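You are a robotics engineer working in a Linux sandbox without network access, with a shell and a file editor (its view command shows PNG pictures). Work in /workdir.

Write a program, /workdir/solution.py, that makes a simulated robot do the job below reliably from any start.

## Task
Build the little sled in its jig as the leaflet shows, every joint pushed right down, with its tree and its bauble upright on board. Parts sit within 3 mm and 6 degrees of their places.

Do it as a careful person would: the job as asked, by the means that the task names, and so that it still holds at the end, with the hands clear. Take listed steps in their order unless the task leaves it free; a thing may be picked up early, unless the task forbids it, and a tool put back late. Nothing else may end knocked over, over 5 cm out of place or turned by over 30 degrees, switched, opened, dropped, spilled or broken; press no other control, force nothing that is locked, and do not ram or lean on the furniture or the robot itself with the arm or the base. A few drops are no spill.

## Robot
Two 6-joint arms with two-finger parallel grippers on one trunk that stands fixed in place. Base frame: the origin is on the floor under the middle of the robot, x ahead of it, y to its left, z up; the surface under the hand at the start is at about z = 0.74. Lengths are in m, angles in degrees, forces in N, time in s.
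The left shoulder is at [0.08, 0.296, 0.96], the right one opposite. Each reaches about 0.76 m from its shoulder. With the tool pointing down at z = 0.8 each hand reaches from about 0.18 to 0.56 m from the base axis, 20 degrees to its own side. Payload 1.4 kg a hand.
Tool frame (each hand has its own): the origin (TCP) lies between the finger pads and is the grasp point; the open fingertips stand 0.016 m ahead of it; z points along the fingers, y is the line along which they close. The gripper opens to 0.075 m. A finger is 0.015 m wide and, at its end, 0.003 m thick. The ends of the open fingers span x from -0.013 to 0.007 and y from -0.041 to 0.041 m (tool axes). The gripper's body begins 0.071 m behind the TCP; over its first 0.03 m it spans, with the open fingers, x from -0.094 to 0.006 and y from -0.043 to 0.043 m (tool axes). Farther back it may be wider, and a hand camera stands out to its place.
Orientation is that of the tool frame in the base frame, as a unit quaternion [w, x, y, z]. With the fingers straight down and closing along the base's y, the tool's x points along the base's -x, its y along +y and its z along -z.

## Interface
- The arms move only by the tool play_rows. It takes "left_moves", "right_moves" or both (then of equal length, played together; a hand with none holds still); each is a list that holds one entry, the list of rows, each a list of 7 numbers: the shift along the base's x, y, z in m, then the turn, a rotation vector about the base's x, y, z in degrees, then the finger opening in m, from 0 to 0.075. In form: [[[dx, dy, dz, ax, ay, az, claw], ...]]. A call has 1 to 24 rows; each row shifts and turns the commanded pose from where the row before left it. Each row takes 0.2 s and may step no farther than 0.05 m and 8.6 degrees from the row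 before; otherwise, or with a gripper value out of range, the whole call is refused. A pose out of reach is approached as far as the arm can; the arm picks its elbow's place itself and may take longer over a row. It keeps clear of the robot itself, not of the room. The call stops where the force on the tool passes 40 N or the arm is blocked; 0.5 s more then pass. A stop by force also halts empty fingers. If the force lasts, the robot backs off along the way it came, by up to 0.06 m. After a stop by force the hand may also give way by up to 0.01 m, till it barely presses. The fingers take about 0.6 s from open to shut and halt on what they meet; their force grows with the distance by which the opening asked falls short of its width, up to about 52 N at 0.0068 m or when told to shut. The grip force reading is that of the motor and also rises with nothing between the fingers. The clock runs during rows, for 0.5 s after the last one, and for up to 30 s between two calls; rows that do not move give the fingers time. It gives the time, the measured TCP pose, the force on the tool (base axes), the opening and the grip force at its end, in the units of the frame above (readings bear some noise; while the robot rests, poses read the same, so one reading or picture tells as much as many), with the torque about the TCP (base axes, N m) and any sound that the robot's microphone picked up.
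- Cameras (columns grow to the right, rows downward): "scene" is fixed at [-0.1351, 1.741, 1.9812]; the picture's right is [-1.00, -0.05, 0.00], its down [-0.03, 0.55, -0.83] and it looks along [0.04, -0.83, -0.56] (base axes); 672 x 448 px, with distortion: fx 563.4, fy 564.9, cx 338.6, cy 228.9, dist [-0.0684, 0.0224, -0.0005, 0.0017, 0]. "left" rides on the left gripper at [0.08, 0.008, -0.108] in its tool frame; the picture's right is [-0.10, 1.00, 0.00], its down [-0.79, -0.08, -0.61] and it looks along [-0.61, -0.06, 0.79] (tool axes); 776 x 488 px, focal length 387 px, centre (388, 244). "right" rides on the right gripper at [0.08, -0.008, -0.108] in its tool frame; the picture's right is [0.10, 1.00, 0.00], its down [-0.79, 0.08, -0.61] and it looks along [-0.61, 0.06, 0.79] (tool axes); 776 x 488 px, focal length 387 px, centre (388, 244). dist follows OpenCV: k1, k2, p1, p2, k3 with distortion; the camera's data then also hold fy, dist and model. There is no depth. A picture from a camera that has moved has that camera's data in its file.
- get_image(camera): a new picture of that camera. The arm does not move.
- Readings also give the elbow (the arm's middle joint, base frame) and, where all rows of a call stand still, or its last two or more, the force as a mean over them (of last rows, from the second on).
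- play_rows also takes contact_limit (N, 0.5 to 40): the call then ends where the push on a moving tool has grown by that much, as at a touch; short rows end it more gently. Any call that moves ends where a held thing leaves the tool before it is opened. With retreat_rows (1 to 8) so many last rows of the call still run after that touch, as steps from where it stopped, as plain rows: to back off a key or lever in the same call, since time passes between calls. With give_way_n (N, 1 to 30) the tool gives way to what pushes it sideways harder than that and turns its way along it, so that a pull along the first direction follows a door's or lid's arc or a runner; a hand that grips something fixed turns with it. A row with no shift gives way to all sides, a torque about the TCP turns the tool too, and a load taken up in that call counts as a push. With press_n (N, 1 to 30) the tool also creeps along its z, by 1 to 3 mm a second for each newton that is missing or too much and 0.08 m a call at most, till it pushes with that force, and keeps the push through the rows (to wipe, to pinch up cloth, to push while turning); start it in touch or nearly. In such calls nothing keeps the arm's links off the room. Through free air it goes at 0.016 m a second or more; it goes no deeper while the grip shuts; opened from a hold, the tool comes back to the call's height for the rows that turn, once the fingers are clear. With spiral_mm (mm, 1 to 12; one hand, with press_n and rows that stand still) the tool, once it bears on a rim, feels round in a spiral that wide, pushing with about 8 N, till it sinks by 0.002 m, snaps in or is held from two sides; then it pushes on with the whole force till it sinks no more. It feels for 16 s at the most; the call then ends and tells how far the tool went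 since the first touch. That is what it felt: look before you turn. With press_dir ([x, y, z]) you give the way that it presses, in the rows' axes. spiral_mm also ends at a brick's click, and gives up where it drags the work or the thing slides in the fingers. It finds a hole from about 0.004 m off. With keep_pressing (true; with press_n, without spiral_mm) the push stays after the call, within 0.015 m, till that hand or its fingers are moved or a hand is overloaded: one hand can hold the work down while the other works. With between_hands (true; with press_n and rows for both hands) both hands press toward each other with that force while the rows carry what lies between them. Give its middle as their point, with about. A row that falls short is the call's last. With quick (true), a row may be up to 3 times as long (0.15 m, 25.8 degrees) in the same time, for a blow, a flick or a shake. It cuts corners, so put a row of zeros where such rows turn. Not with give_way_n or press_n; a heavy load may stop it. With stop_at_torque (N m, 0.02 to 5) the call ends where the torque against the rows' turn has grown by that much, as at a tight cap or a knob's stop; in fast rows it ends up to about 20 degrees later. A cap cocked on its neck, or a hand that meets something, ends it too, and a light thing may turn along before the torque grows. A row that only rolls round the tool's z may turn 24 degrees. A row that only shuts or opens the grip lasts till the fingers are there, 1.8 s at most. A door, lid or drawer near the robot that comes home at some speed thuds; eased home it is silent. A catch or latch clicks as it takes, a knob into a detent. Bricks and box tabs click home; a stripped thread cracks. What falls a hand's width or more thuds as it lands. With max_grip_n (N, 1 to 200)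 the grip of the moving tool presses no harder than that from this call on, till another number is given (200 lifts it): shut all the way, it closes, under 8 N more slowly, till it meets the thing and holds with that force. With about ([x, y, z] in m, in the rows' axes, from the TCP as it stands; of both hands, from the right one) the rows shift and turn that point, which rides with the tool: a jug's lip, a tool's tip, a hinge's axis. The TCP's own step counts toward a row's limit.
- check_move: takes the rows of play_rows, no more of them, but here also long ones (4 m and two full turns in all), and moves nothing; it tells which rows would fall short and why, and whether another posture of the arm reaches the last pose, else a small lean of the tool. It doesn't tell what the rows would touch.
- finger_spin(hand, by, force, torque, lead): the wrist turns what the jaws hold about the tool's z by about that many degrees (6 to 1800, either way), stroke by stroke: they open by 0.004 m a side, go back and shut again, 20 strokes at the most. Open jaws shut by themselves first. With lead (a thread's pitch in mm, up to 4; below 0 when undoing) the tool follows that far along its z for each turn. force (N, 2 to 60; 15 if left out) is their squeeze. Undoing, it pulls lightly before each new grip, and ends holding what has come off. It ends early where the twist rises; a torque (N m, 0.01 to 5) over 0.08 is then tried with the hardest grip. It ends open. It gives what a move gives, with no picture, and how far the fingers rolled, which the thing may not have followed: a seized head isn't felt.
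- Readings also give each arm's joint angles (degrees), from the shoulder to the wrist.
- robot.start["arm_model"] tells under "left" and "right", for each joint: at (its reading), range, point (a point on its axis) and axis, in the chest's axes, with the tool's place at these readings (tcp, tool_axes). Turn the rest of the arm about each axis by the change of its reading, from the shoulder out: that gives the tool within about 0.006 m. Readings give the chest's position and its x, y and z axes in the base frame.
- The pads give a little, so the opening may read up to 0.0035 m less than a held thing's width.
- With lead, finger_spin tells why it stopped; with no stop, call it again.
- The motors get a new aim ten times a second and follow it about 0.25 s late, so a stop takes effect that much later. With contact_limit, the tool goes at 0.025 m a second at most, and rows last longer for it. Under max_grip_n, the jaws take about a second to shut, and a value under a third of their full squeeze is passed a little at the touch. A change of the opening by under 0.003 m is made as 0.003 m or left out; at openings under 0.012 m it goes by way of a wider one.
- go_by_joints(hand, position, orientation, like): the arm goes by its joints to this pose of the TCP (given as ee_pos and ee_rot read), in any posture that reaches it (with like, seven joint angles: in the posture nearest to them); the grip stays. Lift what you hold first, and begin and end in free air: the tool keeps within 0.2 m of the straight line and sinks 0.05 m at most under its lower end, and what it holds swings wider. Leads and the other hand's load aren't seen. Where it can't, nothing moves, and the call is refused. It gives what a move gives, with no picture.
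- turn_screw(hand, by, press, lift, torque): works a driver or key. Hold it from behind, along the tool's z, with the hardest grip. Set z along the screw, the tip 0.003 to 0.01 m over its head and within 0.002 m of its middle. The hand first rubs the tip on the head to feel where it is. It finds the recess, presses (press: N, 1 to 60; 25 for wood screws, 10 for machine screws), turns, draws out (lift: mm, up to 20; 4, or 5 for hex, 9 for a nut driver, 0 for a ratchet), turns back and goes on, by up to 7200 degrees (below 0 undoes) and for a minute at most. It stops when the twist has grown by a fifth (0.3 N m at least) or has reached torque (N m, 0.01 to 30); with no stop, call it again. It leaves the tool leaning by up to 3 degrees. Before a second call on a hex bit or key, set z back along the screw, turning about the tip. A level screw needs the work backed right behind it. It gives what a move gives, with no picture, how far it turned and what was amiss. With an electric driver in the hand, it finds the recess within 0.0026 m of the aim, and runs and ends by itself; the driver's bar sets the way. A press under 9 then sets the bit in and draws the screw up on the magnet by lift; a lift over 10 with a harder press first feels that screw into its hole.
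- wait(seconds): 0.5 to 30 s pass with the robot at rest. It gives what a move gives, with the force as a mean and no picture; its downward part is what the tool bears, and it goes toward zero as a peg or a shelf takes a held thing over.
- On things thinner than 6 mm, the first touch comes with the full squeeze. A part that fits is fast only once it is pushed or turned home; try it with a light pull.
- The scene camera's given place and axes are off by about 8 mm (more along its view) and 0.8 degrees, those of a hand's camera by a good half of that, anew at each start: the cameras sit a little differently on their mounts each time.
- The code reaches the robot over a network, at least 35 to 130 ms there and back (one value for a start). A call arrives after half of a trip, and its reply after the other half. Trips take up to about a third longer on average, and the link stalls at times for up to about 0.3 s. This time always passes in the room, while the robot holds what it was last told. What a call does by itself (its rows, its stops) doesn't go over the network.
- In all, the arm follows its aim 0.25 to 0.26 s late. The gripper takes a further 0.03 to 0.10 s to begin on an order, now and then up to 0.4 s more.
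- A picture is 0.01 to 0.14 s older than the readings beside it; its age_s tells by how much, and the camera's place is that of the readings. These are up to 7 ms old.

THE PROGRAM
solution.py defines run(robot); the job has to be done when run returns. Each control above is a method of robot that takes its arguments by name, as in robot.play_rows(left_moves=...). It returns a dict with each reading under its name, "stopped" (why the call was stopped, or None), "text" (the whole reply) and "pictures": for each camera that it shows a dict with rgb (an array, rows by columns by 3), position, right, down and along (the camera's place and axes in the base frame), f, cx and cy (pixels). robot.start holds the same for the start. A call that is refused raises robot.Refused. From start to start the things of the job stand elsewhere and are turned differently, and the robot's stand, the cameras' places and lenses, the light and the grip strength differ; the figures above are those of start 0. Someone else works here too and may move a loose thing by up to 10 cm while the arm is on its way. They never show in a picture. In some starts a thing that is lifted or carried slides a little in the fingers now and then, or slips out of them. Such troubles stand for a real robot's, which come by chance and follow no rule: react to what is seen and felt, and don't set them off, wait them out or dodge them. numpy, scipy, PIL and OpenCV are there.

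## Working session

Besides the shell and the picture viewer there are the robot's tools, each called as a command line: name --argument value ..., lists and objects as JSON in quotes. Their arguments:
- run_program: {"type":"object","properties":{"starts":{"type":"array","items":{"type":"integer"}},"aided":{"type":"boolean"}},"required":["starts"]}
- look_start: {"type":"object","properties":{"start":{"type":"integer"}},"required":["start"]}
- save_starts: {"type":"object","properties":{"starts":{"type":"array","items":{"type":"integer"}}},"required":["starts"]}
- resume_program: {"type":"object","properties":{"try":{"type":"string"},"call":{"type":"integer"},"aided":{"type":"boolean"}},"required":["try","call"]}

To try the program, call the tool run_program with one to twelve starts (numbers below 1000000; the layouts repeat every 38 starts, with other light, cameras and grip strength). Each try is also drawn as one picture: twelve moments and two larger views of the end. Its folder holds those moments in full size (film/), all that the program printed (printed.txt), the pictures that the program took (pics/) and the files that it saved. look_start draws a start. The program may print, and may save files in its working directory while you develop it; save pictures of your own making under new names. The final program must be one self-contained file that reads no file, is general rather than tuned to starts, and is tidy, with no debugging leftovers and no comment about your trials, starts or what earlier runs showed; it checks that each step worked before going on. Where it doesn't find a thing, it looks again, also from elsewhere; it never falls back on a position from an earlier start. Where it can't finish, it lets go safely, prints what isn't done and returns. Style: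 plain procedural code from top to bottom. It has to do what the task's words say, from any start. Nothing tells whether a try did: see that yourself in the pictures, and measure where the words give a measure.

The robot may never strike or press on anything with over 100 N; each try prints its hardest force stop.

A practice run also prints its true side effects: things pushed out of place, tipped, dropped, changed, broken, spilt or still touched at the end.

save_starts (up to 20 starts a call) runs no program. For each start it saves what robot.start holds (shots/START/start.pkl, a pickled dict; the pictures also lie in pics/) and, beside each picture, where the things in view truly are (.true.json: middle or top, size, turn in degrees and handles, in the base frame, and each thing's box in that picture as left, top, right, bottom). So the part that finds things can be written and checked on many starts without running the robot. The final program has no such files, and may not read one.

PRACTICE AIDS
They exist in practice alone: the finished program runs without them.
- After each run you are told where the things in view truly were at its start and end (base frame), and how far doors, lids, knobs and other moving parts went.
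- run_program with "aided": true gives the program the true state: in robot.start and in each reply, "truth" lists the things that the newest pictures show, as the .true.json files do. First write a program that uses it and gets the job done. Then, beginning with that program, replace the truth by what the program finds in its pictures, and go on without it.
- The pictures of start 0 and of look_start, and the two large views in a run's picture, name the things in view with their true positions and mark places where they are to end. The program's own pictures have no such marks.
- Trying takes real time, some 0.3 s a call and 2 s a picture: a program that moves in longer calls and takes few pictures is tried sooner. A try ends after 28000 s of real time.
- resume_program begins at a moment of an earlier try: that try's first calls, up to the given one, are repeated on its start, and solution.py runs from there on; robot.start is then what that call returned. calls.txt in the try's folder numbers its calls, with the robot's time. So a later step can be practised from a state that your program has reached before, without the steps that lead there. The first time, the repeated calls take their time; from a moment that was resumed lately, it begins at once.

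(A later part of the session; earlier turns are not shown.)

```bash
cd /workdir; cat src/p3_arms.py src/p4_routes.py src/p5_grasps.py
```

```text
# ---------------------------------------------------------------- the arms
# Joints: turn, shoulder, elbow, wrist pitch, wrist side, roll. An arm's readings miss the true grip
# by a "bias" that a Kalman filter learns from the pictures: a shift of the shoulder, a twist of the
# tool, joint offsets, sag under gravity and a passing error in each joint.

SHOULDERS = {"left": np.array([0.06, 0.3, 0.96]), "right": np.array([0.06, -0.3, 0.96])}
LINKS = np.array([(0, 0, 0), (0.02, 0, 0), (0, 0, 0.264), (0.245, 0, 0.06), (0.074, 0, 0), (0, 0, 0)])
JOINT_AXES = np.eye(3)[[2, 1, 1, 1, 2, 0]]
JOINT_SIGNS = {"left": (-1, 1, 1, 1, 1, -1), "right": (1, 1, 1, 1, -1, 1)}
TOOL = pose((0.1663, 0, -0.044), turn(y=90))
LIMITS = np.array([(-140, 140), (-88, 118), (-62, 85), (-88, 88), (-88, 88), (-118, 118)])
STIFFNESS = np.array([80, 80, 80, 10, 10, 10])
FRICTION = np.array([0.27, 0.27, 0.27, 0.27, 0.2, 0.2])
DEAD_BAND = np.array([0.03, 0.03, 0.03, 0.06, 0.06, 0.15])
SHIFT, TWIST, OFFSET, SAG, PASSING = slice(0, 3), slice(3, 9), slice(9, 15), slice(15, 21), slice(21, 27)
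BIAS_SD = np.r_[[0.008] * 3, [0.005] * 3, [2.0] * 3, 1.5, [1.0] * 5, [0.3] * 6, [0.15] * 3, [0.3] * 3]


def joint_frames(hand, q):
    frames = [pose(SHOULDERS[hand])]
    for link, R in zip(LINKS, Rotation.from_rotvec(JOINT_AXES * q[:, None], degrees=True).as_matrix()):
        frames.append(frames[-1] @ pose(link, R))
    return np.array(frames[1:] + [frames[-1] @ TOOL])


def joints_for(hand, T):
    """Joint angles for tool poses in the base frame, and how many degrees the tightest joint has left."""
    W = T @ inv(TOOL)
    x, y, z = np.moveaxis(W[..., :3, 3] - SHOULDERS[hand], -1, 0)
    yaw = np.arctan2(y, x)
    c, s = np.cos(yaw)[..., None], np.sin(yaw)[..., None]
    ahead, aside = c * W[..., 0, :3] + s * W[..., 1, :3], c * W[..., 1, :3] - s * W[..., 0, :3]
    pitch = np.arctan2(-W[..., 2, 0], ahead[..., 0])
    out, up = np.hypot(x, y) - LINKS[1, 0] - LINKS[4, 0] * np.cos(pitch), z + LINKS[4, 0] * np.sin(pitch)
    upper, fore = norm(LINKS[2:4])
    bend = np.arccos(((out ** 2 + up ** 2 - upper ** 2 - fore ** 2) / (2 * upper * fore)).clip(-1, 1))
    shoulder = np.arctan2(out, up) - np.arctan2(fore * np.sin(bend), upper + fore * np.cos(bend))
    elbow = bend - np.arctan2(LINKS[3, 0], LINKS[3, 2])
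    q = np.degrees(np.stack([yaw, shoulder, elbow, pitch - shoulder - elbow, np.arcsin(aside[..., 0].clip(-1, 1)),
                             np.arctan2(-aside[..., 2], aside[..., 1])], -1))
    return q, np.minimum(q - LIMITS[:, 0], LIMITS[:, 1] - q).min(-1)


def joint_errors(hand, q, bias):
    frames = joint_frames(hand, q)
    masses = ((2, 1.0, frames[2, :3, 3]), (3, 0.8, frames[3, :3, 3]), (6, 0.8, apply(frames[5], (0.06, 0, 0))))
    load = [sum(mass * np.cross(p - frames[i, :3, 3], -9.8 * UP) @ frames[i, :3, :3] @ JOINT_AXES[i]
                for last, mass, p in masses if i < last) for i in range(6)]
    return bias[OFFSET] + bias[SAG] * load + bias[PASSING]


def true_pose(hand, q, bias):
    T = joint_frames(hand, q + joint_errors(hand, q, bias))[-1]
    return STATE["base"] @ shifted(T, bias[SHIFT]) @ twist(bias[TWIST])


def rough_joints(hand, T):
    """Joints and their margin for world poses of the grip, with the joint errors of the present posture."""
    arm = ARMS[hand]
    q, margin = joints_for(hand, pose(-arm["bias"][SHIFT]) @ inv(STATE["base"]) @ T @ inv(twist(arm["bias"][TWIST])))
    q = q - joint_errors(hand, arm["joints"], arm["bias"])
    return q, np.minimum(margin, np.minimum(q - LIMITS[:, 0], LIMITS[:, 1] - q).min(-1))


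def posture_for(hand, T):
    """What the joints read when the grip is at the world pose T."""
    arm, q = ARMS[hand], rough_joints(hand, T)[0]
    return q + joint_errors(hand, arm["joints"], arm["bias"]) - joint_errors(hand, q, arm["bias"])


def reading_for(hand, T):
    return joint_frames(hand, posture_for(hand, T))[-1]


def bias_rows(hand, q):
    bias = ARMS[hand]["bias"]
    back = inv(true_pose(hand, q, bias))
    return np.array([twist_of(back @ true_pose(hand, q, bias + step)) / step.max() for step in np.diag(BIAS_SD) / 20]).T


def learn(view):
    """Takes the fitted pose of a view's hand into its arm's bias."""
    hand, arm = view["hand"], ARMS[view["hand"]]
    J = bias_rows(hand, view["joints"])
    prior = J @ arm["covariance"] @ J.T
    gain = arm["covariance"] @ J.T @ inv(prior)
    for _ in range(2):
        arm["bias"] = arm["bias"] + gain @ twist_of(inv(true_pose(hand, view["joints"], arm["bias"])) @ view["T"])
    arm["covariance"] = arm["covariance"] - gain @ (prior - view["covariance"]) @ gain.T
    arm["T"] = true_pose(hand, arm["joints"], arm["bias"])


def forget(hand, q_before, q):
    """The passing errors fade as the arm moves."""
    arm, kept = ARMS[hand], np.ones(len(BIAS_SD))
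    kept[PASSING] = np.exp(-(norm(q - q_before) + 0.3) / 20)
    arm["bias"] = arm["bias"] * kept
    arm["covariance"] = arm["covariance"] * np.outer(kept, kept) + np.diag((1 - kept ** 2) * BIAS_SD ** 2)


def take_readings(reply):
    for hand, arm in ARMS.items():
        q = (np.delete(reply[hand + "_joint angles"], 2) - (0, 0, 90, 0, 90, 0)) * JOINT_SIGNS[hand]
        read = pose(reply[hand + "_ee_pos"], joint_frames(hand, q)[-1, :3, :3])
        q = joints_for(hand, read)[0]
        forget(hand, arm.get("joints", q), q)
        arm.update(read=read, joints=q, T=true_pose(hand, q, arm["bias"]), width=reply[hand + "_width"],
                   squeeze=reply[hand + "_finger_force"],
                   force=STATE["base"][:3, :3] @ reply[hand + "_contact_force"])


def set_up(robot):
    SHAPES.update(make_shapes())
    STATE.update(robot=robot, base=pose(-TABLE * UP))
    for hand in HANDS:
        ARMS[hand] = {"bias": np.zeros(len(BIAS_SD)), "covariance": np.diag(BIAS_SD ** 2), "claw": OPEN,
                      "holds": None, "adrift": False}
    take_readings(robot.start)
    for hand, arm in ARMS.items():
        picture = robot.start["pictures"][hand]
        axes = Rotation.from_matrix(np.array([picture[key] for key in ("right", "down", "along")]).T).as_matrix()
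        arm.update(aim=arm["read"], camera=inv(arm["read"]) @ pose(picture["position"], axes))


def expect(view):
    """Puts a view where its arm's readings and bias say that it was taken."""
    arm, J = ARMS[view["hand"]], bias_rows(view["hand"], view["joints"])
    view["T"] = true_pose(view["hand"], view["joints"], arm["bias"])
    view["prior"] = view["covariance"] = J @ arm["covariance"] @ J.T
    return view


def look(hand):
    return expect(make_view(hand, STATE["robot"].get_image(camera=hand)["pictures"][hand]))


# ---------------------------------------------------------------- moving

TABLE, OPEN = 0.74, 0.075


def play(hand, aims, claw=None, rest=0, stride=0.045, swing=8.0, **options):
    """Takes the commanded pose (base frame) through the aims. Returns why it fell short, if it did."""
    arm, rows = ARMS[hand], []
    arm["claw"] = arm["claw"] if claw is None else float(np.clip(claw, 0, OPEN))
    for aim in aims:
        step = gap(arm["aim"], aim)
        count = int(max(norm(step[:3]) / stride, norm(step[3:]) / swing)) + 1
        rows += [[*step / count, arm["claw"]]] * count
        arm["aim"] = aim
    rows = np.array(rows + [[0] * 6 + [arm["claw"]]] * rest).tolist()
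    for first in range(0, len(rows), 24):
        reply = STATE["robot"].play_rows(**{hand + "_moves": [rows[first:first + 24]]}, **options)
        take_readings(reply)
        if reply["stopped"] or "out of reach" in reply["text"]:
            arm["aim"], arm["adrift"] = arm["read"], not reply["stopped"]
            return reply["stopped"] or "out of reach"
    return None


def glide(hand, T, **options):
    return play(hand, [reading_for(hand, T)], **options)


def swing_through(hand, postures):
    """Moves the joints evenly from posture to posture, pausing at each."""
    start, aims = joints_for(hand, ARMS[hand]["aim"])[0], []
    for end in postures:
        steps = np.linspace(start, end, int(abs(end - start).max() / 5) + 2)
        aims += [joint_frames(hand, q)[-1] for q in (*steps[1:], end)]
        start = end
    return play(hand, aims)


def settle(hand, T, within=0.4 * MM, tries=5):
    """Glides to T and works off what the joints' friction leaves."""
    arm, goal = ARMS[hand], posture_for(hand, T)
    for _ in range(tries):
        miss, lead = goal - arm["joints"], joints_for(hand, arm["aim"])[0] - arm["joints"]
        way = np.sign(miss) * (abs(miss) > DEAD_BAND)
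        lead = np.where(way, miss + way * np.clip(way * lead, FRICTION, 3 * FRICTION), lead)
        stopped = play(hand, [joint_frames(hand, arm["joints"] + lead)[-1]], rest=1, stride=0.015)
        if stopped or norm(gap(arm["T"], T)[:3]) < within:
            return stopped
    return None


def loaded_aim(hand, T, force, point):
    """The command under which the arm, held at T, bears on a point with a force (both in the world frame)."""
    bias, q = ARMS[hand]["bias"], posture_for(hand, T)
    frames = STATE["base"] @ pose(bias[SHIFT]) @ joint_frames(hand, q + joint_errors(hand, q, bias))[:6]
    torque = (np.cross(point - frames[:, :3, 3], force) * np.einsum("ijk,ik->ij", frames[:, :3, :3], JOINT_AXES)).sum(1)
    return joint_frames(hand, q + np.degrees(torque / STIFFNESS))[-1]

# ---------------------------------------------------------------- keeping clear

TRUNK = np.array([(-0.3, -0.42, 0), (0.16, 0.42, 0.855)])
ARM_GAP, PATH_GAP = 0.03, 0.025


def moved_balls(T, balls):
    """Balls (centre, radius) carried by one pose or by a stack of poses."""
    centres = balls[:, :3] @ np.swapaxes(T[..., :3, :3], -1, -2) + T[..., None, :3, 3]
    return np.concatenate([centres, np.broadcast_to(balls[:, 3:], (*centres.shape[:-1], 1))], -1)


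def shape_balls(shape, T):
    balls = np.c_[shape["point"][::5], np.full(len(shape["point"][::5]), MM)]
    return moved_balls(T, np.r_[balls, [[0, 0, 0, shape["ball"]]]] if "ball" in shape else balls)


def hand_balls(hand):
    """The gripper with what it holds, in the grip's frame."""
    arm = ARMS[hand]
    balls, held = gripper_balls(max(arm["width"], arm["claw"])), THINGS.get(arm["holds"])
    return np.r_[balls, shape_balls(held["shape"], held["in_hand"])] if held else balls


def link_balls(hand, q):
    """The shoulder's foot and the upper arm (9 balls), then the forearm."""
    frames = joint_frames(hand, q)
    shoulder, elbow, wrist = frames[1:4, :3, 3]
    centres = np.r_[np.linspace(shoulder - (0.01, 0, 0.1), shoulder, 3), np.linspace(shoulder, elbow, 6),
                    np.linspace(apply(frames[2], (0, 0, 0.06)), wrist, 6)]
    return moved_balls(STATE["base"], np.c_[centres, np.full(15, 0.045)])


def arm_balls(hand, q=None):
    q = ARMS[hand]["joints"] if q is None else q
    return np.r_[link_balls(hand, q), moved_balls(true_pose(hand, q, ARMS[hand]["bias"]), hand_balls(hand))]


def ball_gap(first, second):
    return (cdist(first[:, :3], second[:, :3]) - first[:, 3:] - second[:, 3]).min()


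def clearance(balls, names=None):
    """Least distance of each set of balls from the table, the trunk and the things that stand about."""
    P = balls[..., :3].reshape(-1, 3)
    in_base = apply(inv(STATE["base"]), P)
    distance = np.minimum(P[:, 2], norm(np.maximum(TRUNK[0] - in_base, in_base - TRUNK[1]).clip(0)))
    for name in THINGS if names is None else names:
        if not THINGS[name]["hand"]:
            distance = np.minimum(distance, distance_to(THINGS[name]["shape"], THINGS[name]["T"], P, 0.075))
    return (distance.reshape(balls.shape[:-1]) - balls[..., 3]).min(-1)


def path_is_clear(hand, postures, others):
    """Whether an even swing through the postures keeps off the room, the arm itself and the given balls."""
    steps = np.concatenate([np.linspace(a, b, int(abs(b - a).max() / 2.5) + 2) for a, b in zip(postures, postures[1:])])
    carried, bias = hand_balls(hand), ARMS[hand]["bias"]
    links = np.array([link_balls(hand, q) for q in steps])
    hands = moved_balls(np.array([true_pose(hand, q, bias) for q in steps]), carried)
    room = clearance(np.concatenate([links[:, 9:], hands], 1))
    way = np.r_[0, np.cumsum(norm(np.diff(hands[:, 0, :3], axis=0)))]
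    need = np.minimum(room[0] + 0.15 * way, room[-1] + 0.15 * (way[-1] - way)).clip(0, PATH_GAP) - 2 * MM
    if (room < need).any():
        return False
    for limit, gaps in ((0.005, [ball_gap(a[:9], b[::3]) for a, b in zip(links, hands)]),
                        (ARM_GAP, [ball_gap(np.r_[a, b[::3]], others) for a, b in zip(links, hands)])):
        if min(gaps) < min(limit, gaps[0] - MM, max(gaps[-1] - MM, limit - 0.01)):
            return False
    return True


def raised(hand, T, lift):
    """The posture for T lifted by so much, or as far as the arm can; the wrist gives way for the rest."""
    q = posture_for(hand, shifted(T, UP * lift))
    return q.clip(LIMITS[:, 0] + 2, LIMITS[:, 1] - 2)


def route(hand, T, others):
    """Postures that take the hand to T without touching anything, or None."""
    arm, dice = ARMS[hand], np.random.default_rng(0)
    start, end = arm["joints"], posture_for(hand, T)
    ways = [[]]
    for height in (0.12, 0.17, 0.22, 0.28):
        ways.append([raised(hand, pose_, height - pose_[2, 3]) for pose_ in (arm["T"], T) if pose_[2, 3] < height])
    for _ in range(25):
        way = ways[dice.integers(2, 5)]
        via = (start + end) / 2 + dice.normal(0, 12, 6) + (0, -25, 10, 0, 0, 0)
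        ways.append(way[:1] + [via.clip(LIMITS[:, 0] + 5, LIMITS[:, 1] - 5)] + way[1:])
    for way in ways:
        if path_is_clear(hand, [start, *way, end], others):
            return [*way, end]
    return None


def parking_pose(hand):
    side = 1 if hand == "left" else -1
    return STATE["base"] @ pose((0.3, 0.42 * side, 1.0), turn(z=25 * side) @ turn(y=-10) @ DOWNWARD)


def find_feet(hand):
    """After a row that fell short the commanded pose is unknown: this names one again."""
    arm = ARMS[hand]
    x, y, z, w = Rotation.from_matrix(arm["read"][:3, :3]).as_quat()
    like = np.insert(arm["joints"] * JOINT_SIGNS[hand], 2, 0) + (0, 0, 0, 90, 0, 90, 0)
    try:
        arm["aim"] = arm["read"]
        take_readings(STATE["robot"].go_by_joints(hand=hand, position=arm["read"][:3, 3].tolist(),
                                                  orientation=[w, x, y, z], like=like.tolist()))
        arm["adrift"] = False
    except STATE["robot"].Refused:
        pass


def travel(hand, T, may_park=True):
    """Brings the hand to T through free air; the other hand makes room if need be."""
    other = other_than(hand)
    for _ in range(3):
        way = route(hand, T, arm_balls(other))
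        if way and not swing_through(hand, way):
            if ARMS[hand]["adrift"]:
                find_feet(hand)
            return True
        if may_park:
            may_park = False
            travel(other, parking_pose(other), False)
        elif not way:
            break
    return False


# ---------------------------------------------------------------- places to look from

DOWNWARD = np.diag([-1.0, 1, -1])


def viewpoint(hand, target, bearing, dip, distance):
    """The grip's pose from which its camera has the target in the free half of its picture."""
    sight = turn(z=bearing) @ turn(y=dip)[:, 0]
    R = turn(z=bearing) @ turn(y=dip - 71.4) @ DOWNWARD
    return pose(target - sight * distance - R @ ARMS[hand]["camera"][:3, 3], R)


def viewpoints(hand, target, bearing, dip, others):
    """Clear poses that show the target, nearest first to the wanted bearing and dip."""
    wishes = [(abs(turned) / 25 + abs(tilted) / 12 + abs(distance - 0.33) / 0.06, bearing + turned, dip + tilted, distance)
              for turned in range(-90, 91, 15) for tilted in (0, 10, 20, 30) for distance in (0.28, 0.33, 0.39, 0.46)]
    poses = np.array([viewpoint(hand, target, *wish[1:]) for wish in sorted(wishes)])
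    postures, margins = rough_joints(hand, poses)
    for T, q in zip(poses[margins > 4], postures[margins > 4]):
        balls = arm_balls(hand, q)
        if clearance(balls[9:]) > PATH_GAP and ball_gap(balls, others) > ARM_GAP + 0.01 and ball_gap(balls[:9], balls[15:]) > 0.01:
            yield T

# ---------------------------------------------------------------- choosing grasps
# A pinch is a point of a part, the axis along which the fingers close on it, the width there and a cost.

X, Y = np.eye(3)[:2]
PINCHES = {
    "runner": [((POST, 0, 34), Y, 8, 0), ((-POST, 0, 34), Y, 8, 2), ((-POST, 0, 43), X, 26, 3), ((BACK_POST - 18.5, 0, 43), X, 62.2, 4)],
    "bearer": [((0, 0, 15), X, 8, 0), ((0, 0, 27), Y, 8, 2)],
    "wide slat": [((0, 0, 3), Y, 32, 0)],
    "narrow slat": [((0, 0, 3), Y, 20, 0)],
    "backrest": [((0, 0, 64), X, 8, 0), ((0, 35, 55), X, 8, 2), ((0, -35, 55), X, 8, 2)],
    "tow bar": [((0, 0, 0), turn(y=a) @ X, 13.2, 0) for a in (0, -15, 15, -30, 30)],
    "tree": [((0, 0, 28), Y, 28, 0)],
    "bauble": [((0, 0, 0), Y, 45, 0)],
}
FLIP = turn(z=180)
SPINS = [turn(z=a) for a in range(0, 360, 10)]
SYMMETRIES = {
    "runner": [turn()], "backrest": [turn()], "bearer": [turn(), FLIP], "tree": SPINS, "bauble": SPINS,
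    "wide slat": [turn(), turn(x=180)], "narrow slat": [turn(), FLIP, turn(x=180), turn(y=180)],
    "tow bar": [turn(y=a) @ R for a in (0, 90, 180, 270) for R in (turn(), FLIP)],
}
# How a part can rest on the table: the height of its origin, its turn and the cost of leaving it so.
RESTS = {
    "runner": [(4, turn(x=90), 0), (4, turn(x=-90), 0), (0, turn(), 3)],
    "bearer": [(0, turn(), 0), (4, turn(y=90), 1), (4, turn(y=-90), 1)],
    "wide slat": [(0, turn(), 0)], "narrow slat": [(0, turn(), 0)], "tow bar": [(7.9, turn(), 0)],
    "backrest": [(4, turn(y=90), 0), (4, turn(y=-90), 0), (0, turn(), 4)],
    "tree": [(18.1, turn(y=101.5), 0), (0, turn(), 12)],
    "bauble": [(BALL, turn(), 0), (BALL, turn(y=100), 1)],
}
CLAW_ROOM, HOVER, MOVE_COST = 0.012, 0.045, 8


def grasps_of(kind):
    """All grasps of a kind of part: the grip's poses in the part's frame, the widths and the costs."""
    if "grasps" not in SHAPES[kind]:
        poses, widths, costs = [], [], []
        for point, axis, width, cost in PINCHES[kind]:
            square = unit(UP - axis * axis[2])
            for angle, side, (beyond, shallow) in product(range(0, 360, 5), (1, -1), BITES):
                ahead = turn(*axis * angle) @ square
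                R = np.c_[np.cross(side * axis, ahead), side * axis, ahead]
                poses.append(pose(np.array(point) * MM + ahead * (beyond - 16) * MM, R))
                widths.append(width * MM)
                costs.append(cost + shallow)
        poses, widths, costs = np.array(poses), np.array(widths), np.array(costs)
        fits = np.zeros(len(poses), bool)
        for width in set(widths):
            balls = moved_balls(poses[widths == width], gripper_balls(width + 2 * MM))
            fits[widths == width] = (distance_to(SHAPES[kind], np.eye(4), balls[..., :3].reshape(-1, 3), 0.04)
                                     .reshape(balls.shape[:2]) > balls[..., 3]).all(1)
        SHAPES[kind]["grasps"] = poses[fits], widths[fits], costs[fits]
    return SHAPES[kind]["grasps"]


BITES = ((10, 0), (6, 0.4), (2, 1.2), (0, 2.5), (-2, 4))


def twins(kind, T):
    """The poses in which a part looks just as it does at T."""
    middle = pose(UP * 3 * MM * ("slat" in kind))
    if SYMMETRIES[kind] is SPINS and abs(T[2, 2]) < 0.97:
        T = T @ pose(R=turn(z=heading(T[2, :2])))
    return np.array([T @ middle @ pose(R=R) @ inv(middle) for R in SYMMETRIES[kind]])


def way_out(G):
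    """The direction in which open fingers leave a grasp: upward, square to their closing axis."""
    return unit(UP - G[..., :3, 1] * G[..., 2:3, 1])


def grasp_costs(kind, places, obstacles):
    """For each hand and grasp of a part at any of the places: the cost, infinite where it won't do, and the place."""
    grasps, widths, _ = grasps_of(kind)
    G = places[:, None] @ grasps
    slope, lean = np.degrees(np.arcsin(abs(G[..., 2, 1]).clip(0, 1))), np.degrees(np.arccos((-G[..., 2, 2]).clip(-1, 1)))
    costs = np.full((2, *lean.shape), np.inf)
    k = (slope < (35 if kind == "tow bar" else 20)) & (lean < 85)
    for h, hand in enumerate(HANDS):
        above = G[k] + pose(UP * 0.025, np.zeros((3, 3))) - pose(R=np.zeros((3, 3)))
        margin = np.minimum(rough_joints(hand, G[k])[1], rough_joints(hand, above)[1])
        costs[h][k] = np.where(margin > 2.5, 8 / margin.clip(1), np.inf) + (lean[k] / 32) ** 2 + (slope[k] / 15) ** 2
    for width in set(widths):
        k = np.isfinite(costs).any(0) & (widths == width)
        balls = moved_balls(G[k], gripper_balls(min(width + CLAW_ROOM, OPEN)))
        room, out = (balls[..., 2] - balls[..., 3]).min(-1) + 0.7 * MM, np.c_[way_out(G[k]), np.zeros(k.sum())]
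        for lift in (0, 0.012, 0.028) if obstacles else ():
            left = room > MM
            room[left] = np.minimum(room[left], clearance(balls[left] + out[left, None] * lift, obstacles))
        costs[:, k] += np.where(room > MM, 2 * MM / room.clip(MM), np.inf)
    return costs.min(1).ravel(), places[np.tile(costs.argmin(1), 1).ravel()]


def resting_places(name):
    """Poses on free stretches of the table in which the part could be left to take a new grasp."""
    kind, others = THINGS[name]["kind"], [n for n in THINGS if n != name]
    spots = free_spots(others, norm(np.subtract(*bounds_of(SHAPES[kind]))) / 2 + 0.025)
    return [(pose((*spot[:2], height * MM), turn(z=yaw) @ R) @ pose(-middle_of(kind) * (R.T @ UP == 0)), cost)
            for spot in spots for height, R, cost in RESTS[kind] for yaw in range(0, 360, 20)]


def middle_of(kind):
    return np.mean(bounds_of(SHAPES[kind]), 0)


def plan_move(name, goals, dislike):
    """The next move toward one of the goals (pose, cost): hand, grasp, the part's pose before and after,
    and whether that is the goal. Where no single grasp serves well, the part is first set down elsewhere."""
    kind, others = THINGS[name]["kind"], [n for n in THINGS if n != name]
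    grasps, widths, base = grasps_of(kind)
    base = np.tile(base, 2) + dislike
    start, start_place = grasp_costs(kind, twins(kind, THINGS[name]["T"]), others)
    ends = [grasp_costs(kind, twins(kind, T), others) for T, _ in goals]
    end_costs = np.array([costs + cost for (costs, _), (_, cost) in zip(ends, goals)])
    end = end_costs.min(0) + base
    best = int(np.argmin(start + end))
    total, place, final = (start + end)[best], ends[end_costs[:, best].argmin()][1][best], True
    if total > start.min() + end.min() + MOVE_COST + 2 and np.isfinite(start.min() + end.min()):
        rests = resting_places(name)
        table = np.array([grasp_costs(kind, twins(kind, T), ())[0] for T, _ in rests]).reshape(len(rests), len(end))
        stay = np.array([cost for _, cost in rests]) + MOVE_COST
        onward = (table + end).min(1) + stay
        useful = np.argsort(onward)[:40]
        onward = np.minimum(onward, np.min([(table + table[r] + base).min(1) + onward[r] for r in useful], 0, initial=np.inf) + stay)
        for r in np.argsort((start + base + table).min(1) + onward)[:6]:
            costs, places = grasp_costs(kind, twins(kind, rests[r][0]), others)
            g = int(np.argmin(start + base + costs))
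            if (start + base + costs)[g] + onward[r] < total:
                total, best, place, final = (start + base + costs)[g] + onward[r], g, places[g], False
    if not np.isfinite(total):
        return None
    g = best % len(grasps)
    return {"hand": HANDS[best // len(grasps)], "grasp": grasps[g], "width": widths[g], "from": start_place[best],
            "to": place, "final": final, "cost": total}
```

```bash
cd /workdir; cat src/p7_survey.py src/p8_hands.py src/p9_job.py exp/e8.py dev/aid.py dev/load.py
```

```text
# ---------------------------------------------------------------- taking stock

PARTS = {"runner": 2, "bearer": 2, "wide slat": 1, "narrow slat": 2, "backrest": 1, "tow bar": 1, "tree": 1, "bauble": 1}
FIXED = spread(0, 0)


def grip_by_jig(view):
    """The grip's pose relative to the jig, from one view and an arm that is not calibrated yet; or None."""
    poses = poses_to_try("jig", [study(view)], table_grid(0.012), 6)
    guesses = [T @ flip for T in best_poses("jig", poses, [view], 7 * MM, 4, spread(8, 4, 12, 2))
               for flip in (at(), at(-6, yaw=180)) if (T @ flip)[0, 0] > 0]
    quality, T = max([judge("jig", "jig", T, [view], spread(30, 6), WIDE) for T in guesses], key=lambda r: r[0], default=(0, None))
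    if quality < 0.8:
        return None
    add_thing("jig", "jig", T, FIXED)
    fit([view], ["jig"], WIDE)
    del THINGS["jig"]
    return inv(T) @ view["T"]


def calibrate(sightings):
    """Places the robot relative to the jig, and finds the arms' biases, from views with the grips' poses."""
    size = PASSING.start

    def misses(x):
        STATE["base"] = inv(pose((x[0], x[1], TABLE), turn(z=x[2])))
        for i, hand in enumerate(HANDS):
            ARMS[hand]["bias"] = np.r_[x[3 + i * size:][:size], np.zeros(6)] * BIAS_SD
        return np.concatenate([x[3:], *[twist_of(inv(true_pose(view["hand"], view["joints"], ARMS[view["hand"]]["bias"])) @ T)
                                        / spread(1.5, 0.4) for view, T in sightings]])

    view, T = sightings[0]
    jig = inv(STATE["base"]) @ view["T"] @ inv(T)
    misses(least_squares(misses, np.r_[jig[:2, 3], heading(jig[:, 0]), np.zeros(2 * size)], x_scale="jac", max_nfev=15).x)
    add_thing("jig", "jig", at(), FIXED)


def learn_from(views, names):
    """Goes through the views in their order and learns the arms' biases anew from the named things."""
    for hand, arm in ARMS.items():
        arm["covariance"], last = np.diag(BIAS_SD ** 2), arm["joints"]
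        mine = [view for view in views if view["hand"] == hand]
        for view in sorted(mine, key=lambda v: -len(edges_in_sight(v, "jig", {"jig": at()}, {})[0])):
            forget(hand, last, view["joints"])
            last, result = view["joints"], fit([expect(view)], names, WIDE)
            count = sum(n for _, n in result.values())
            if count > 80 and sum(share * n for share, n in result.values()) > 0.7 * count:
                learn(view)
            else:
                expect(view)
        forget(hand, last, arm["joints"])
        arm["T"] = true_pose(hand, arm["joints"], arm["bias"])


def names_of(kind):
    return [kind if PARTS.get(kind, 1) == 1 else f"{kind} {i + 1}" for i in range(PARTS.get(kind, 1))]


def find_on_table(name, kind, views, spots):
    """Looks for a thing in its holder's seats, then on the table at the spots."""
    holder, seats = SEATS.get(kind, (None, ()))
    seats = THINGS[holder]["T"] @ np.array(seats) if holder in THINGS else np.zeros((0, 4, 4))
    if find(name, kind, views, seats) and THINGS[name]["quality"] > 0.78:
        return True
    THINGS.pop(name, None)
    spots = spots if kind in ("bauble", "wide slat", "narrow slat") and "slat rest" in THINGS else spots[support_under(spots) == 0]
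    return find(name, kind, views, np.r_[seats, poses_to_try(kind, views, spots, 12 if kind == "tree" else 6)])


def take_stock(views, first=True):
    """Enters whatever the views show and is not known yet."""
    if "leaflet" not in THINGS:
        poses = np.array([at(x, y, 0, yaw) for x in range(110, 290, 8) for y in range(-120, 121, 8) for yaw in range(-15, 16, 2)])
        find("leaflet", "leaflet", views, poses, 5 * MM, 3, spread(5, 1.5, 0, 0))
        print('leaflet', round(STATE['quality'], 2), end=' ')
        for view in views:
            del view["colours"]
    wide, close = table_spots(views, 0.008, 0.12), table_spots(views, 0.005, 0.05)
    for kind in ("rack", "ornament rack", "wide slat", "narrow slat", "slat rest", "runner", "backrest", "bearer", "tow bar", "bauble", "tree"):
        if kind == "tow bar" and first:
            names = [name for name in THINGS if name != "leaflet"]
            fit(views, names)
            for name in names[1:]:
                THINGS[name]["sd"] = spread(1, 0.5, 0.3, 0.2)
            learn_from(views, names)
        for name in names_of(kind):
            if name not in THINGS:
                t0 = time.time()
                find_on_table(name, kind, views, wide if kind in ("rack", "wide slat", "narrow slat") else close)
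                print(name[:4], '%.2f/%.0fs' % (STATE['quality'], time.time() - t0), end=' ')


def watch_from(hand, x, y, z, yaw, pitch):
    side = 1 if hand == "left" else -1
    return STATE["base"] @ pose((x, y * side, TABLE + z), turn(z=yaw * side) @ turn(y=-pitch) @ DOWNWARD)


def survey():
    """Looks over the table with both hands, calibrates them on the jig and enters what is there."""
    views = [look(hand) for hand in HANDS]
    for hand in HANDS:
        play(hand, [], claw=0.012, rest=1)
        swing_through(hand, [posture_for(hand, parking_pose(hand))])
    for hand in HANDS:
        for place in ((0.31, 0.38, 0.24, -15, -5), (0.4, 0.38, 0.25, -25, 5), (0.47, 0.33, 0.24, 0, 22),
                      (0.45, 0.1, 0.24, -10, 22), (0.38, 0.11, 0.25, 0, 5), (0.31, 0.12, 0.24, 0, -6)):
            swing_through(hand, [posture_for(hand, watch_from(hand, *place))])
            views.append(look(hand))
        swing_through(hand, [posture_for(hand, parking_pose(hand))])
        fit_camera_mount(hand, [view for view in views if view["hand"] == hand][::2])
    sightings = [(view, grip_by_jig(expect(view))) for view in views]
    calibrate([(view, T) for view, T in sightings if T is not None])
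    learn_from(views, ["jig"])
    take_stock(views)
    STATE["views"] = views


def free_spots(others, radius):
    """A few places on the bare table, well apart, with so much room around them."""
    spots = table_grid(0.02, (0.26, -0.6), (0.62, 0.5))
    around = spots[:, None] + np.c_[disc(0, 0, radius * 0.8), np.zeros(24)][::2]
    bare = bare_share(STATE["views"], around.reshape(-1, 3)).reshape(len(spots), -1).min(1) > 0.5
    room = np.min([distance_to(THINGS[name]["shape"], THINGS[name]["T"], spots + UP * 3 * MM, 0.15) for name in others], 0)
    chosen = []
    for spot in sorted(spots[bare & (room > radius)], key=norm):
        if all(norm(spot - other) > 0.09 for other in chosen):
            chosen.append(spot)
    return chosen[:5]

# ---------------------------------------------------------------- watching the work

STILL, LOOSE, IN_HAND = spread(0.7, 0.4, 0.3, 0.2), spread(5, 4, 1, 1.5), np.array([2 * MM, 0.4 * MM, 2 * MM, 1, 3, 1])
ON_SLED = spread(1.2, 0.8)


def observe(hands, point, doubts={}, stages=NEAR):
    """Takes new pictures and fits the things around a point; those in doubts may be off by so much."""
    views = [look(hand) for hand in hands]
    names = [name for name, thing in THINGS.items() if name != "leaflet" and
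             (name in doubts or distance_to(thing["shape"], place_of(name), point[None], 0.2)[0] < 0.13)]
    for name in names:
        THINGS[name]["sd"] = doubts.get(name, FIXED if name == "jig" else ON_SLED if name in STATE["built"] else STILL)
    result = fit(views, names, stages)
    count = sum(n for name, (_, n) in result.items() if not THINGS[name]["hand"])
    if sum(share * n for name, (share, n) in result.items() if not THINGS[name]["hand"]) > 0.55 * count > 15:
        for view in views:
            learn(view)
    if "bauble" in doubts:
        thing, T = THINGS["bauble"], capped(place_of("bauble"), views, 30)
        thing.update({"in_hand": inv(ARMS[thing["hand"]]["T"]) @ T} if thing["hand"] else {"T": T})
    STATE["latest"] = views
    return result


def watch(hand, point, poses):
    """Puts the other hand where it sees a point from the side, out of the way of this hand's poses."""
    other = other_than(hand)
    busy = np.concatenate([arm_balls(hand, posture_for(hand, T)) for T in poses])
    seen = apply(inv(ARMS[other]["T"] @ ARMS[other]["camera"]), point)
    if 0.2 < seen[2] < 0.42 and abs(seen[0]) < 0.45 * seen[2] and -0.5 < seen[1] / seen[2] < -0.12 \
            and ball_gap(arm_balls(other), busy) > ARM_GAP:
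        return HANDS
    bearing = heading(STATE["base"][:, 0]) + (70 if other == "right" else -70)
    for T in islice(viewpoints(other, point, bearing, 33, busy), 3):
        if travel(other, T, False):
            return HANDS
    if ball_gap(arm_balls(other), busy) < ARM_GAP:
        travel(other, parking_pose(other), False)
    return (hand,)


# ---------------------------------------------------------------- taking and setting down

SQUEEZE = {"tree": 15, "bauble": 12}


def lifted(hand, T, way, height):
    """T moved along a way by so much, or by as much as the arm can reach."""
    poses = np.array([shifted(T, way * h) for h in np.linspace(height, 0, 12)])
    return poses[np.argmax(rough_joints(hand, poses)[1] > 2)]


def holding(hand):
    arm = ARMS[hand]
    return arm["width"] > 0.5 * arm["pinch"] and arm["squeeze"] > 2


def take_hold(hand, name):
    """Enters that the fingers have shut on a thing, which centres it between them."""
    arm, thing, pinch = ARMS[hand], THINGS[name], ARMS[hand]["grasp"]
    miss = twist_of(inv(arm["T"]) @ thing["T"] @ pinch)
    thing.update(hand=hand, in_hand=twist(miss * (1, 0, 1, 0, 1, 0)) @ inv(pinch))
    arm["holds"] = name


def let_go(hand):
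    """Takes the load off the arm, opens the fingers and draws them out."""
    arm = ARMS[hand]
    play(hand, [arm["read"]], stride=0.01)
    if arm["holds"]:
        THINGS[arm["holds"]].update(T=place_of(arm["holds"]), hand=None)
    arm["holds"] = None
    play(hand, [], claw=arm["width"] + CLAW_ROOM, rest=4, max_grip_n=200)
    start, way = arm["T"], way_out(arm["T"])
    settle(hand, lifted(hand, start, way, 0.006), tries=1)
    glide(hand, lifted(hand, start, way, HOVER), stride=0.012)


def pick(name, move):
    """Takes a thing with the planned grasp and lifts it. Returns what went wrong, if anything did."""
    hand, thing = move["hand"], THINGS[name]
    arm, thing["T"] = ARMS[hand], move["from"]
    arm.update(grasp=move["grasp"], pinch=move["width"])
    grip = lambda out: lifted(hand, thing["T"] @ move["grasp"], way_out(thing["T"] @ move["grasp"]), out)
    play(hand, [], claw=move["width"] + CLAW_ROOM, rest=1)
    if not travel(hand, grip(HOVER)):
        return "no way"
    for out, stages in ((0.015, WIDE), (0, NEAR), (0, NEAR)):
        share, count = observe([hand], thing["T"][:3, 3], {name: LOOSE if out else spread(1.5, 1.5, 0.7, 0.7)}, stages)[name]
        print("   pick", name, "%.2f/%d" % (share, count), mm(gap(move["from"], thing["T"])).round(1), mm(gap(grip(0), arm["T"])).round(1))
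        if out and (share < GOOD.get(thing["kind"], 0.65) - 0.1 or not alike(thing["kind"], thing["T"], move["from"], 0.012)):
            return "moved"
        if norm(gap(arm["T"], grip(0))[:3]) > MM and settle(hand, grip(out), 0.6 * MM):
            let_go(hand)
            return "blocked"
    play(hand, [], claw=0, rest=7, max_grip_n=SQUEEZE.get(thing["kind"], 200))
    print("   width", arm["width"], arm["squeeze"])
    if not -6 * MM < arm["width"] - move["width"] < 3 * MM:
        let_go(hand)
        return "missed"
    take_hold(hand, name)
    start = arm["T"]
    settle(hand, shifted(start, UP * 0.008), tries=1)
    glide(hand, lifted(hand, start, UP, HOVER), stride=0.012)
    return None if holding(hand) else "dropped"


def bear(hand, grip, point, force, side, target=(0, 0)):
    """Pushes down with a force, steering toward the line above the grip's goal. Returns the new side force."""
    arm = ARMS[hand]
    offset = np.r_[target, arm["T"][2, 3] - grip[2, 3] - 0.5 * MM]
    stopped = play(hand, [loaded_aim(hand, shifted(grip, offset), np.r_[side, -force], point + offset)], rest=1, stride=0.008)
    miss = (grip[:2, 3] + target - arm["T"][:2, 3]) / MM
    print("      F %.0f" % force, np.round(side, 1), mm(gap(grip, arm["T"])).round(1), arm["force"].round(1), stopped or "")
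    return (side + 0.2 * miss).clip(-1.5 - 0.12 * force, 1.5 + 0.12 * force)


def ease_off(hand, grip, point, force, side):
    offset = UP * (ARMS[hand]["T"][2, 3] - grip[2, 3])
    play(hand, [loaded_aim(hand, shifted(grip, offset), np.r_[side, -force] * share, point + offset) for share in (0.5, 0.05)],
         stride=0.012)


def touch_down(hand, grip):
    """Lowers the grip toward its goal in small steps till something holds it up. Returns the height left."""
    arm = ARMS[hand]
    for _ in range(20):
        target = max(arm["T"][2, 3] - grip[2, 3] - 3 * MM, -1.5 * MM)
        stopped = settle(hand, shifted(grip, UP * target), 0.7 * MM, 2)
        height = arm["T"][2, 3] - grip[2, 3]
        print("      down", mm(gap(grip, arm["T"])).round(1))
        if stopped or height - target > 1.3 * MM or target < -MM:
            break
    return height


# How a part goes in: the height at which it may first touch, the height under which it has found its
# way, the force with which it may feel for that, and the force that takes it home.
FITS = {"runner": (8, 5.5, 3, 6), "bearer": (20, 7, 12, 26), "backrest": (20, 7, 12, 26), "wide slat": (10, 6.5, 6, 26),
        "narrow slat": (10, 6.5, 6, 26), "tow bar": (15, 7, 8, 22), "tree": (11, 8, 3, 10), "bauble": (6, 4, 2, 3)}
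FEELERS = np.array([(0, 0), (0, 1), (0, -1), (1, 0), (-1, 0), (0, 2), (0, -2), (2, 0), (-2, 0), (1.4, 1.4), (-1.4, -1.4),
                    (1.4, -1.4), (-1.4, 1.4), (0, 0)]) * 0.9 * MM


def insert(hand, name, goal):
    """Sets the held part into its joints. Returns whether it found its way in."""
    arm, thing = ARMS[hand], THINGS[name]
    _, found, feel, drive = FITS[thing["kind"]]
    grip, point, side, force = goal @ inv(thing["in_hand"]), apply(goal, middle_of(thing["kind"])), np.zeros(2), 2
    point[:2] = (point[:2] + grip[:2, 3]) / 2
    height = lambda: (arm["T"][2, 3] - grip[2, 3]) / MM + FLEX * force
    touch_down(hand, grip)
    for i, target in enumerate(FEELERS):
        if height() < found:
            break
        force = min(2 + 1.5 * i, feel)
        side = bear(hand, grip, point, force, side + target / MM * 0.25, target) - target / MM * 0.25
    entered = height() < found
    while entered and force < drive:
        force = min(force + 1 + 0.2 * force, drive)
        side = bear(hand, grip, point, force, side)
    ease_off(hand, grip, point, force, side)
    return entered


FLEX = 0.1


def put(name, move, goal_now):
    """Carries the held thing over its place, measures it there and sets it in. Returns what went wrong."""
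    hand, thing = move["hand"], THINGS[name]
    arm, entry = ARMS[hand], FITS[thing["kind"]][0] * MM if move["final"] else 2 * MM
    grip = lambda height: lifted(hand, goal_now() @ inv(thing["in_hand"]), UP, height)
    if not travel(hand, grip(entry + 0.02)):
        return "no way"
    point = apply(goal_now(), middle_of(thing["kind"]))
    hands = watch(hand, point, [grip(0), grip(HOVER)])
    for i in range(5):
        before = thing["in_hand"]
        share, count = observe(hands, point, {name: IN_HAND / (1 + i)}, NEAR if i else WIDE)[name]
        miss = gap(shifted(goal_now(), UP * (entry + 2.5 * MM)), place_of(name))
        print("   over", name, "%.2f/%d" % (share, count), "slid", mm(gap(before, thing["in_hand"])).round(1), "miss", mm(miss).round(1))
        if not holding(hand):
            return "dropped"
        if i and norm(miss[:2]) < 0.5 * MM:
            break
        settle(hand, grip(entry + 2.5 * MM))
    keep(name + " over")
    if move["final"]:
        entered = insert(hand, name, goal_now())
        observe(hands, point, {name: IN_HAND})
        print("   in", entered, mm(gap(goal_now(), place_of(name))).round(1))
        keep(name + " in")
    else:
        touch_down(hand, grip(0))
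    let_go(hand)
    observe(hands, point, {name: spread(2, 2)})
    return None

# ---------------------------------------------------------------- the job

STEPS = [("runner", at(0, -GAUGE, 8)), ("runner", at(0, GAUGE, 8)), ("bearer", at(POST, 0, 38)), ("bearer", at(-POST, 0, 38)),
         ("wide slat", at(0, 0, 60)), ("narrow slat", at(0, -PEG, 60)), ("narrow slat", at(0, PEG, 60)),
         ("backrest", at(BACK_POST, 0, 38)), ("tow bar", at(FORK, 0, 64)), ("tree", at(TREE_HOLE, 0, 55)),
         ("bauble", at(BAUBLE_HOLE, 0, 86))]
CARRIED_BY = {"bearer": ("runner", Y * GAUGE), "backrest": ("runner", Y * GAUGE), "tow bar": ("runner", Y * GAUGE),
              "wide slat": ("bearer", X * POST), "narrow slat": ("bearer", X * POST),
              "tree": ("wide slat", X * 10), "bauble": ("wide slat", X * 10)}


def nearest_twin(kind, T, other):
    poses = twins(kind, T)
    return poses[np.argmax(np.einsum("nij,ij->n", poses[:, :3, :3], other[:3, :3]))]


def drift_of(kind, place):
    """How the joints for a part stand off their drawn places, as a level move of the world."""
    if kind not in CARRIED_BY:
        return at(-2.5)
    carrier, half = CARRIED_BY[kind]
    joints, moved = place[:3, 3] + UP * 0.01 + np.array([half, -half]) * MM, []
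    for joint in joints:
        name = min((n for n in STATE["built"] if THINGS[n]["kind"] == carrier), key=lambda n: norm(STATE["built"][n][:3, 3] - joint))
        drawn = nearest_twin(carrier, STATE["built"][name], THINGS[name]["T"])
        moved.append(apply(THINGS[name]["T"] @ inv(drawn), joint))
    R = turn(z=heading(moved[0] - moved[1]) - heading(half))
    return pose((np.mean(moved, 0) - R @ joints.mean(0)) * (1, 1, 0), R)


def errors():
    return {name: mm(gap(nearest_twin(THINGS[name]["kind"], T, THINGS[name]["T"]), THINGS[name]["T"])).round(1).tolist()
            for name, T in STATE["built"].items()}


def do_step(kind, place):
    name = min((n for n in names_of(kind) if n not in STATE["built"]), key=lambda n: norm(THINGS[n]["T"][:3, 3] - place[:3, 3]))
    for attempt in range(4):
        goals = [(place, 0)] + [(place @ pose(R=turn(y=a)), 2 - 0.7 * a) for a in (-4, -8, -12, -16) if kind == "backrest"]
        move = plan_move(name, goals, 0)
        print(name, "plan", move and (move["hand"], move["final"], round(move["cost"], 1), move["width"], mm(twist_of(move["to"] @ move["grasp"] @ pose(R=DOWNWARD))).round()))
        if not move:
            return False
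        trouble = pick(name, move) or put(name, move, lambda: (drift_of(kind, place) if move["final"] else at()) @ move["to"])
        if trouble:
            print("TROUBLE", trouble)
            return False
        if move["final"]:
            STATE["built"][name] = place
            print("END", errors())
            keep(name + " end")
            return True
    return False
def go(robot):
    set_up(robot); STATE['built'] = {}; t0 = time.time()
    survey(); print('\n', time.time() - t0)
    for kind, place in STEPS:
        if not do_step(kind, place): break
        print('t', round(time.time() - t0), 'calls', robot.n)
    print('FIN')

# ================= development aids (not in the final program)
import pickle, time
LOG = []
np.set_printoptions(suppress=True, linewidth=170)
def mm(v): v=np.array(v,float); return np.r_[v[:3]*1000, v[3:]].round(2)
class Rec:
    def __init__(s, r): s.r = r; s.start = r.start; s.Refused = r.Refused; s.n = 0; s.truth = {}; LOG.append(dict(call='start', r={k: v for k, v in r.start.items() if k != 'pictures'}))
    def __getattr__(s, name):
        f = getattr(s.r, name)
        def g(**kw):
            r = f(**kw); s.n += 1
            LOG.append(dict(call=name, kw=kw, n=s.n, r={k: v for k, v in r.items() if k != 'pictures'}))
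            if 'truth' in r: s.last_truth = r['truth']
            return r
        return g
def dump(): pickle.dump(LOG, open('log.pkl', 'wb'))
KIND = {'sled runner': ('runner', (-12.9, 0, 33.6)), 'cross bearer': ('bearer', (0, 0, 16)), 'backrest': ('backrest', (0, 0, 40)), 'narrow slat': ('narrow slat', (0, 0, 3)),
        'wide slat': ('wide slat', (0, 0, 3)), 'tow bar': ('tow bar', (0, 0, 0)), 'small bauble': ('bauble', (0, 0, 9.5)), 'mini yarn tree': ('tree', (0, 0, 37.5)), 'slotted rack': ('rack', (0, 0, 5.5))}
def truth_poses(truth):
    out = []
    for t in (truth['things'] if isinstance(truth, dict) else truth):
        if t['name'] in KIND:
            kind, c = KIND[t['name']]
            out.append((kind, pose(t['centre'], turn(z=t['yaw'] + 90)) @ at(*-np.array(c, float)), t))
    return out
def aided_world(robot):
    P = truth_poses(robot.start['truth'])
    back = [T for k, T, t in P if k == 'backrest'][0]
    J = back @ at(-52.9, -261, -4)
    STATE['base'] = inv(J)
    take_readings(robot.start)
    add_thing('jig', 'jig', np.eye(4), spread(0, 0))
    count = {}
    for k, T, t in P:
        count[k] = count.get(k, 0) + 1
        name = k + (' %d' % count[k] if k in ('runner', 'bearer', 'narrow slat') else '')
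        add_thing(name, k, STATE['base'] @ T, spread(3, 1, 0.5, 0.5))
def overlay(view, name=None, names=None, crop=None, zoom=1):
    im = np.ascontiguousarray(np.clip(view['rgb'][..., ::-1] * 1.25, 0, 255).astype('u1'))
    im = cv2.resize(im, None, fx=zoom, fy=zoom, interpolation=cv2.INTER_CUBIC)
    C = inv(camera_of(view))
    scene = {n: (t['shape'], C @ place_of(n)) for n, t in THINGS.items()}
    for n in (names or scene):
        P, _, _ = visible_edges(view, *scene[n], [scene[m] for m in scene if m != n])
        for u, v in (pixels(view, P) + .5) * zoom: im[int(v), int(u)] = (0, 255, 0) if not THINGS[n]['hand'] else (255, 255, 0)
    P, _, _ = visible_edges(view, finger_shape(view['width']), inv(ARMS[view['hand']]['camera']), masked=False)
    for u, v in (pixels(view, P) + .5) * zoom: im[int(v), int(u)] = (0, 255, 255)
    if crop: im = im[crop[1] * zoom:crop[3] * zoom, crop[0] * zoom:crop[2] * zoom]
    im = im[::-1, ::-1]
    if name: cv2.imwrite(name, im)
    return im
DOWN = np.diag([-1.0, 1, -1])
def tool(x, y, z, yaw=0, pitch=0, roll=0): return pose(np.array([x, y, z]) * MM, turn(z=yaw) @ turn(y=-pitch) @ turn(x=roll) @ DOWN)
def snap():
    LOG.append(dict(call='snap', arms={h: dict(a) for h, a in ARMS.items()}, base=STATE['base'], things={n: {k: v for k, v in t.items() if k != 'shape'} for n, t in THINGS.items()}, state={'built': dict(STATE.get('built', {}))}))
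_look = look
def look(hand):
    snap(); v = _look(hand); LOG.append(dict(call='view', view={k: x for k, x in v.items() if k not in ('smooth', 'free', 'rgb')}, jpg=cv2.imencode('.png', v['rgb'])[1])); return v
def view_pose(h, target, az, el, dist, off=19):
    d = turn(z=az) @ turn(y=el) @ np.array([1., 0, 0])
    R = turn(z=az) @ turn(y=-(90 - el + off - 37.6)) @ DOWN
    return pose(np.array(target) * MM - d * dist * MM - R @ ARMS[h]['camera'][:3, 3], R)
def resume(robot, run, index=-1):
    import glob
    L = pickle.load(open(sorted(glob.glob('/workdir/runs/%03d_*' % run))[0] + '/log.pkl', 'rb'))
    s = [e for e in L if e['call'] == 'snap'][index]
    SHAPES.update(make_shapes()); STATE.update(robot=robot, base=s['base']); STATE.update(s.get('state', {}))
    ARMS.update({h: dict(a) for h, a in s['arms'].items()})
    for n, t in s['things'].items(): THINGS[n] = {**t, 'shape': SHAPES[t['kind']]}
    take_readings(robot.wait(seconds=0.5))
def run(robot):
    robot = Rec(robot)
    try: go(robot)
    finally: snap(); dump()

def keep(tag):
    cv2.imwrite(tag.replace(' ', '_') + '.jpg', np.hstack([overlay(v) for v in STATE['latest']]))
import glob,pickle,sys,time
for f in sorted(glob.glob('/workdir/src/p*.py')): exec(compile(open(f).read(),f,'exec'))
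exec(compile(open('/workdir/dev/aid.py').read(),'aid','exec'))
SHAPES.update(make_shapes())
def load(run):
    d=sorted(glob.glob(f'/workdir/runs/{int(run):03d}_*'))[0]
    return pickle.load(open(d+'/log.pkl','rb'))
def restore(L,i):
    "state at the i-th picture"
    k=[j for j,e in enumerate(L) if e['call']=='view'][i]; s=L[k-2]
    ARMS.clear(); ARMS.update({h:dict(a) for h,a in s['arms'].items()}); STATE['base']=s['base']; THINGS.clear()
    for n,t in s['things'].items(): THINGS[n]={**t,'shape':SHAPES[t['kind']]}
    STATE.update(s.get('state',{})); v=dict(L[k]['view']); v.update({'rgb':cv2.imdecode(L[k]['jpg'],1)} if 'jpg' in L[k] else {}); v['smooth']=cv2.GaussianBlur(np.sqrt(v['rgb'].astype(np.float32)/255),(0,0),0.7); mask_fingers(v); return v
```

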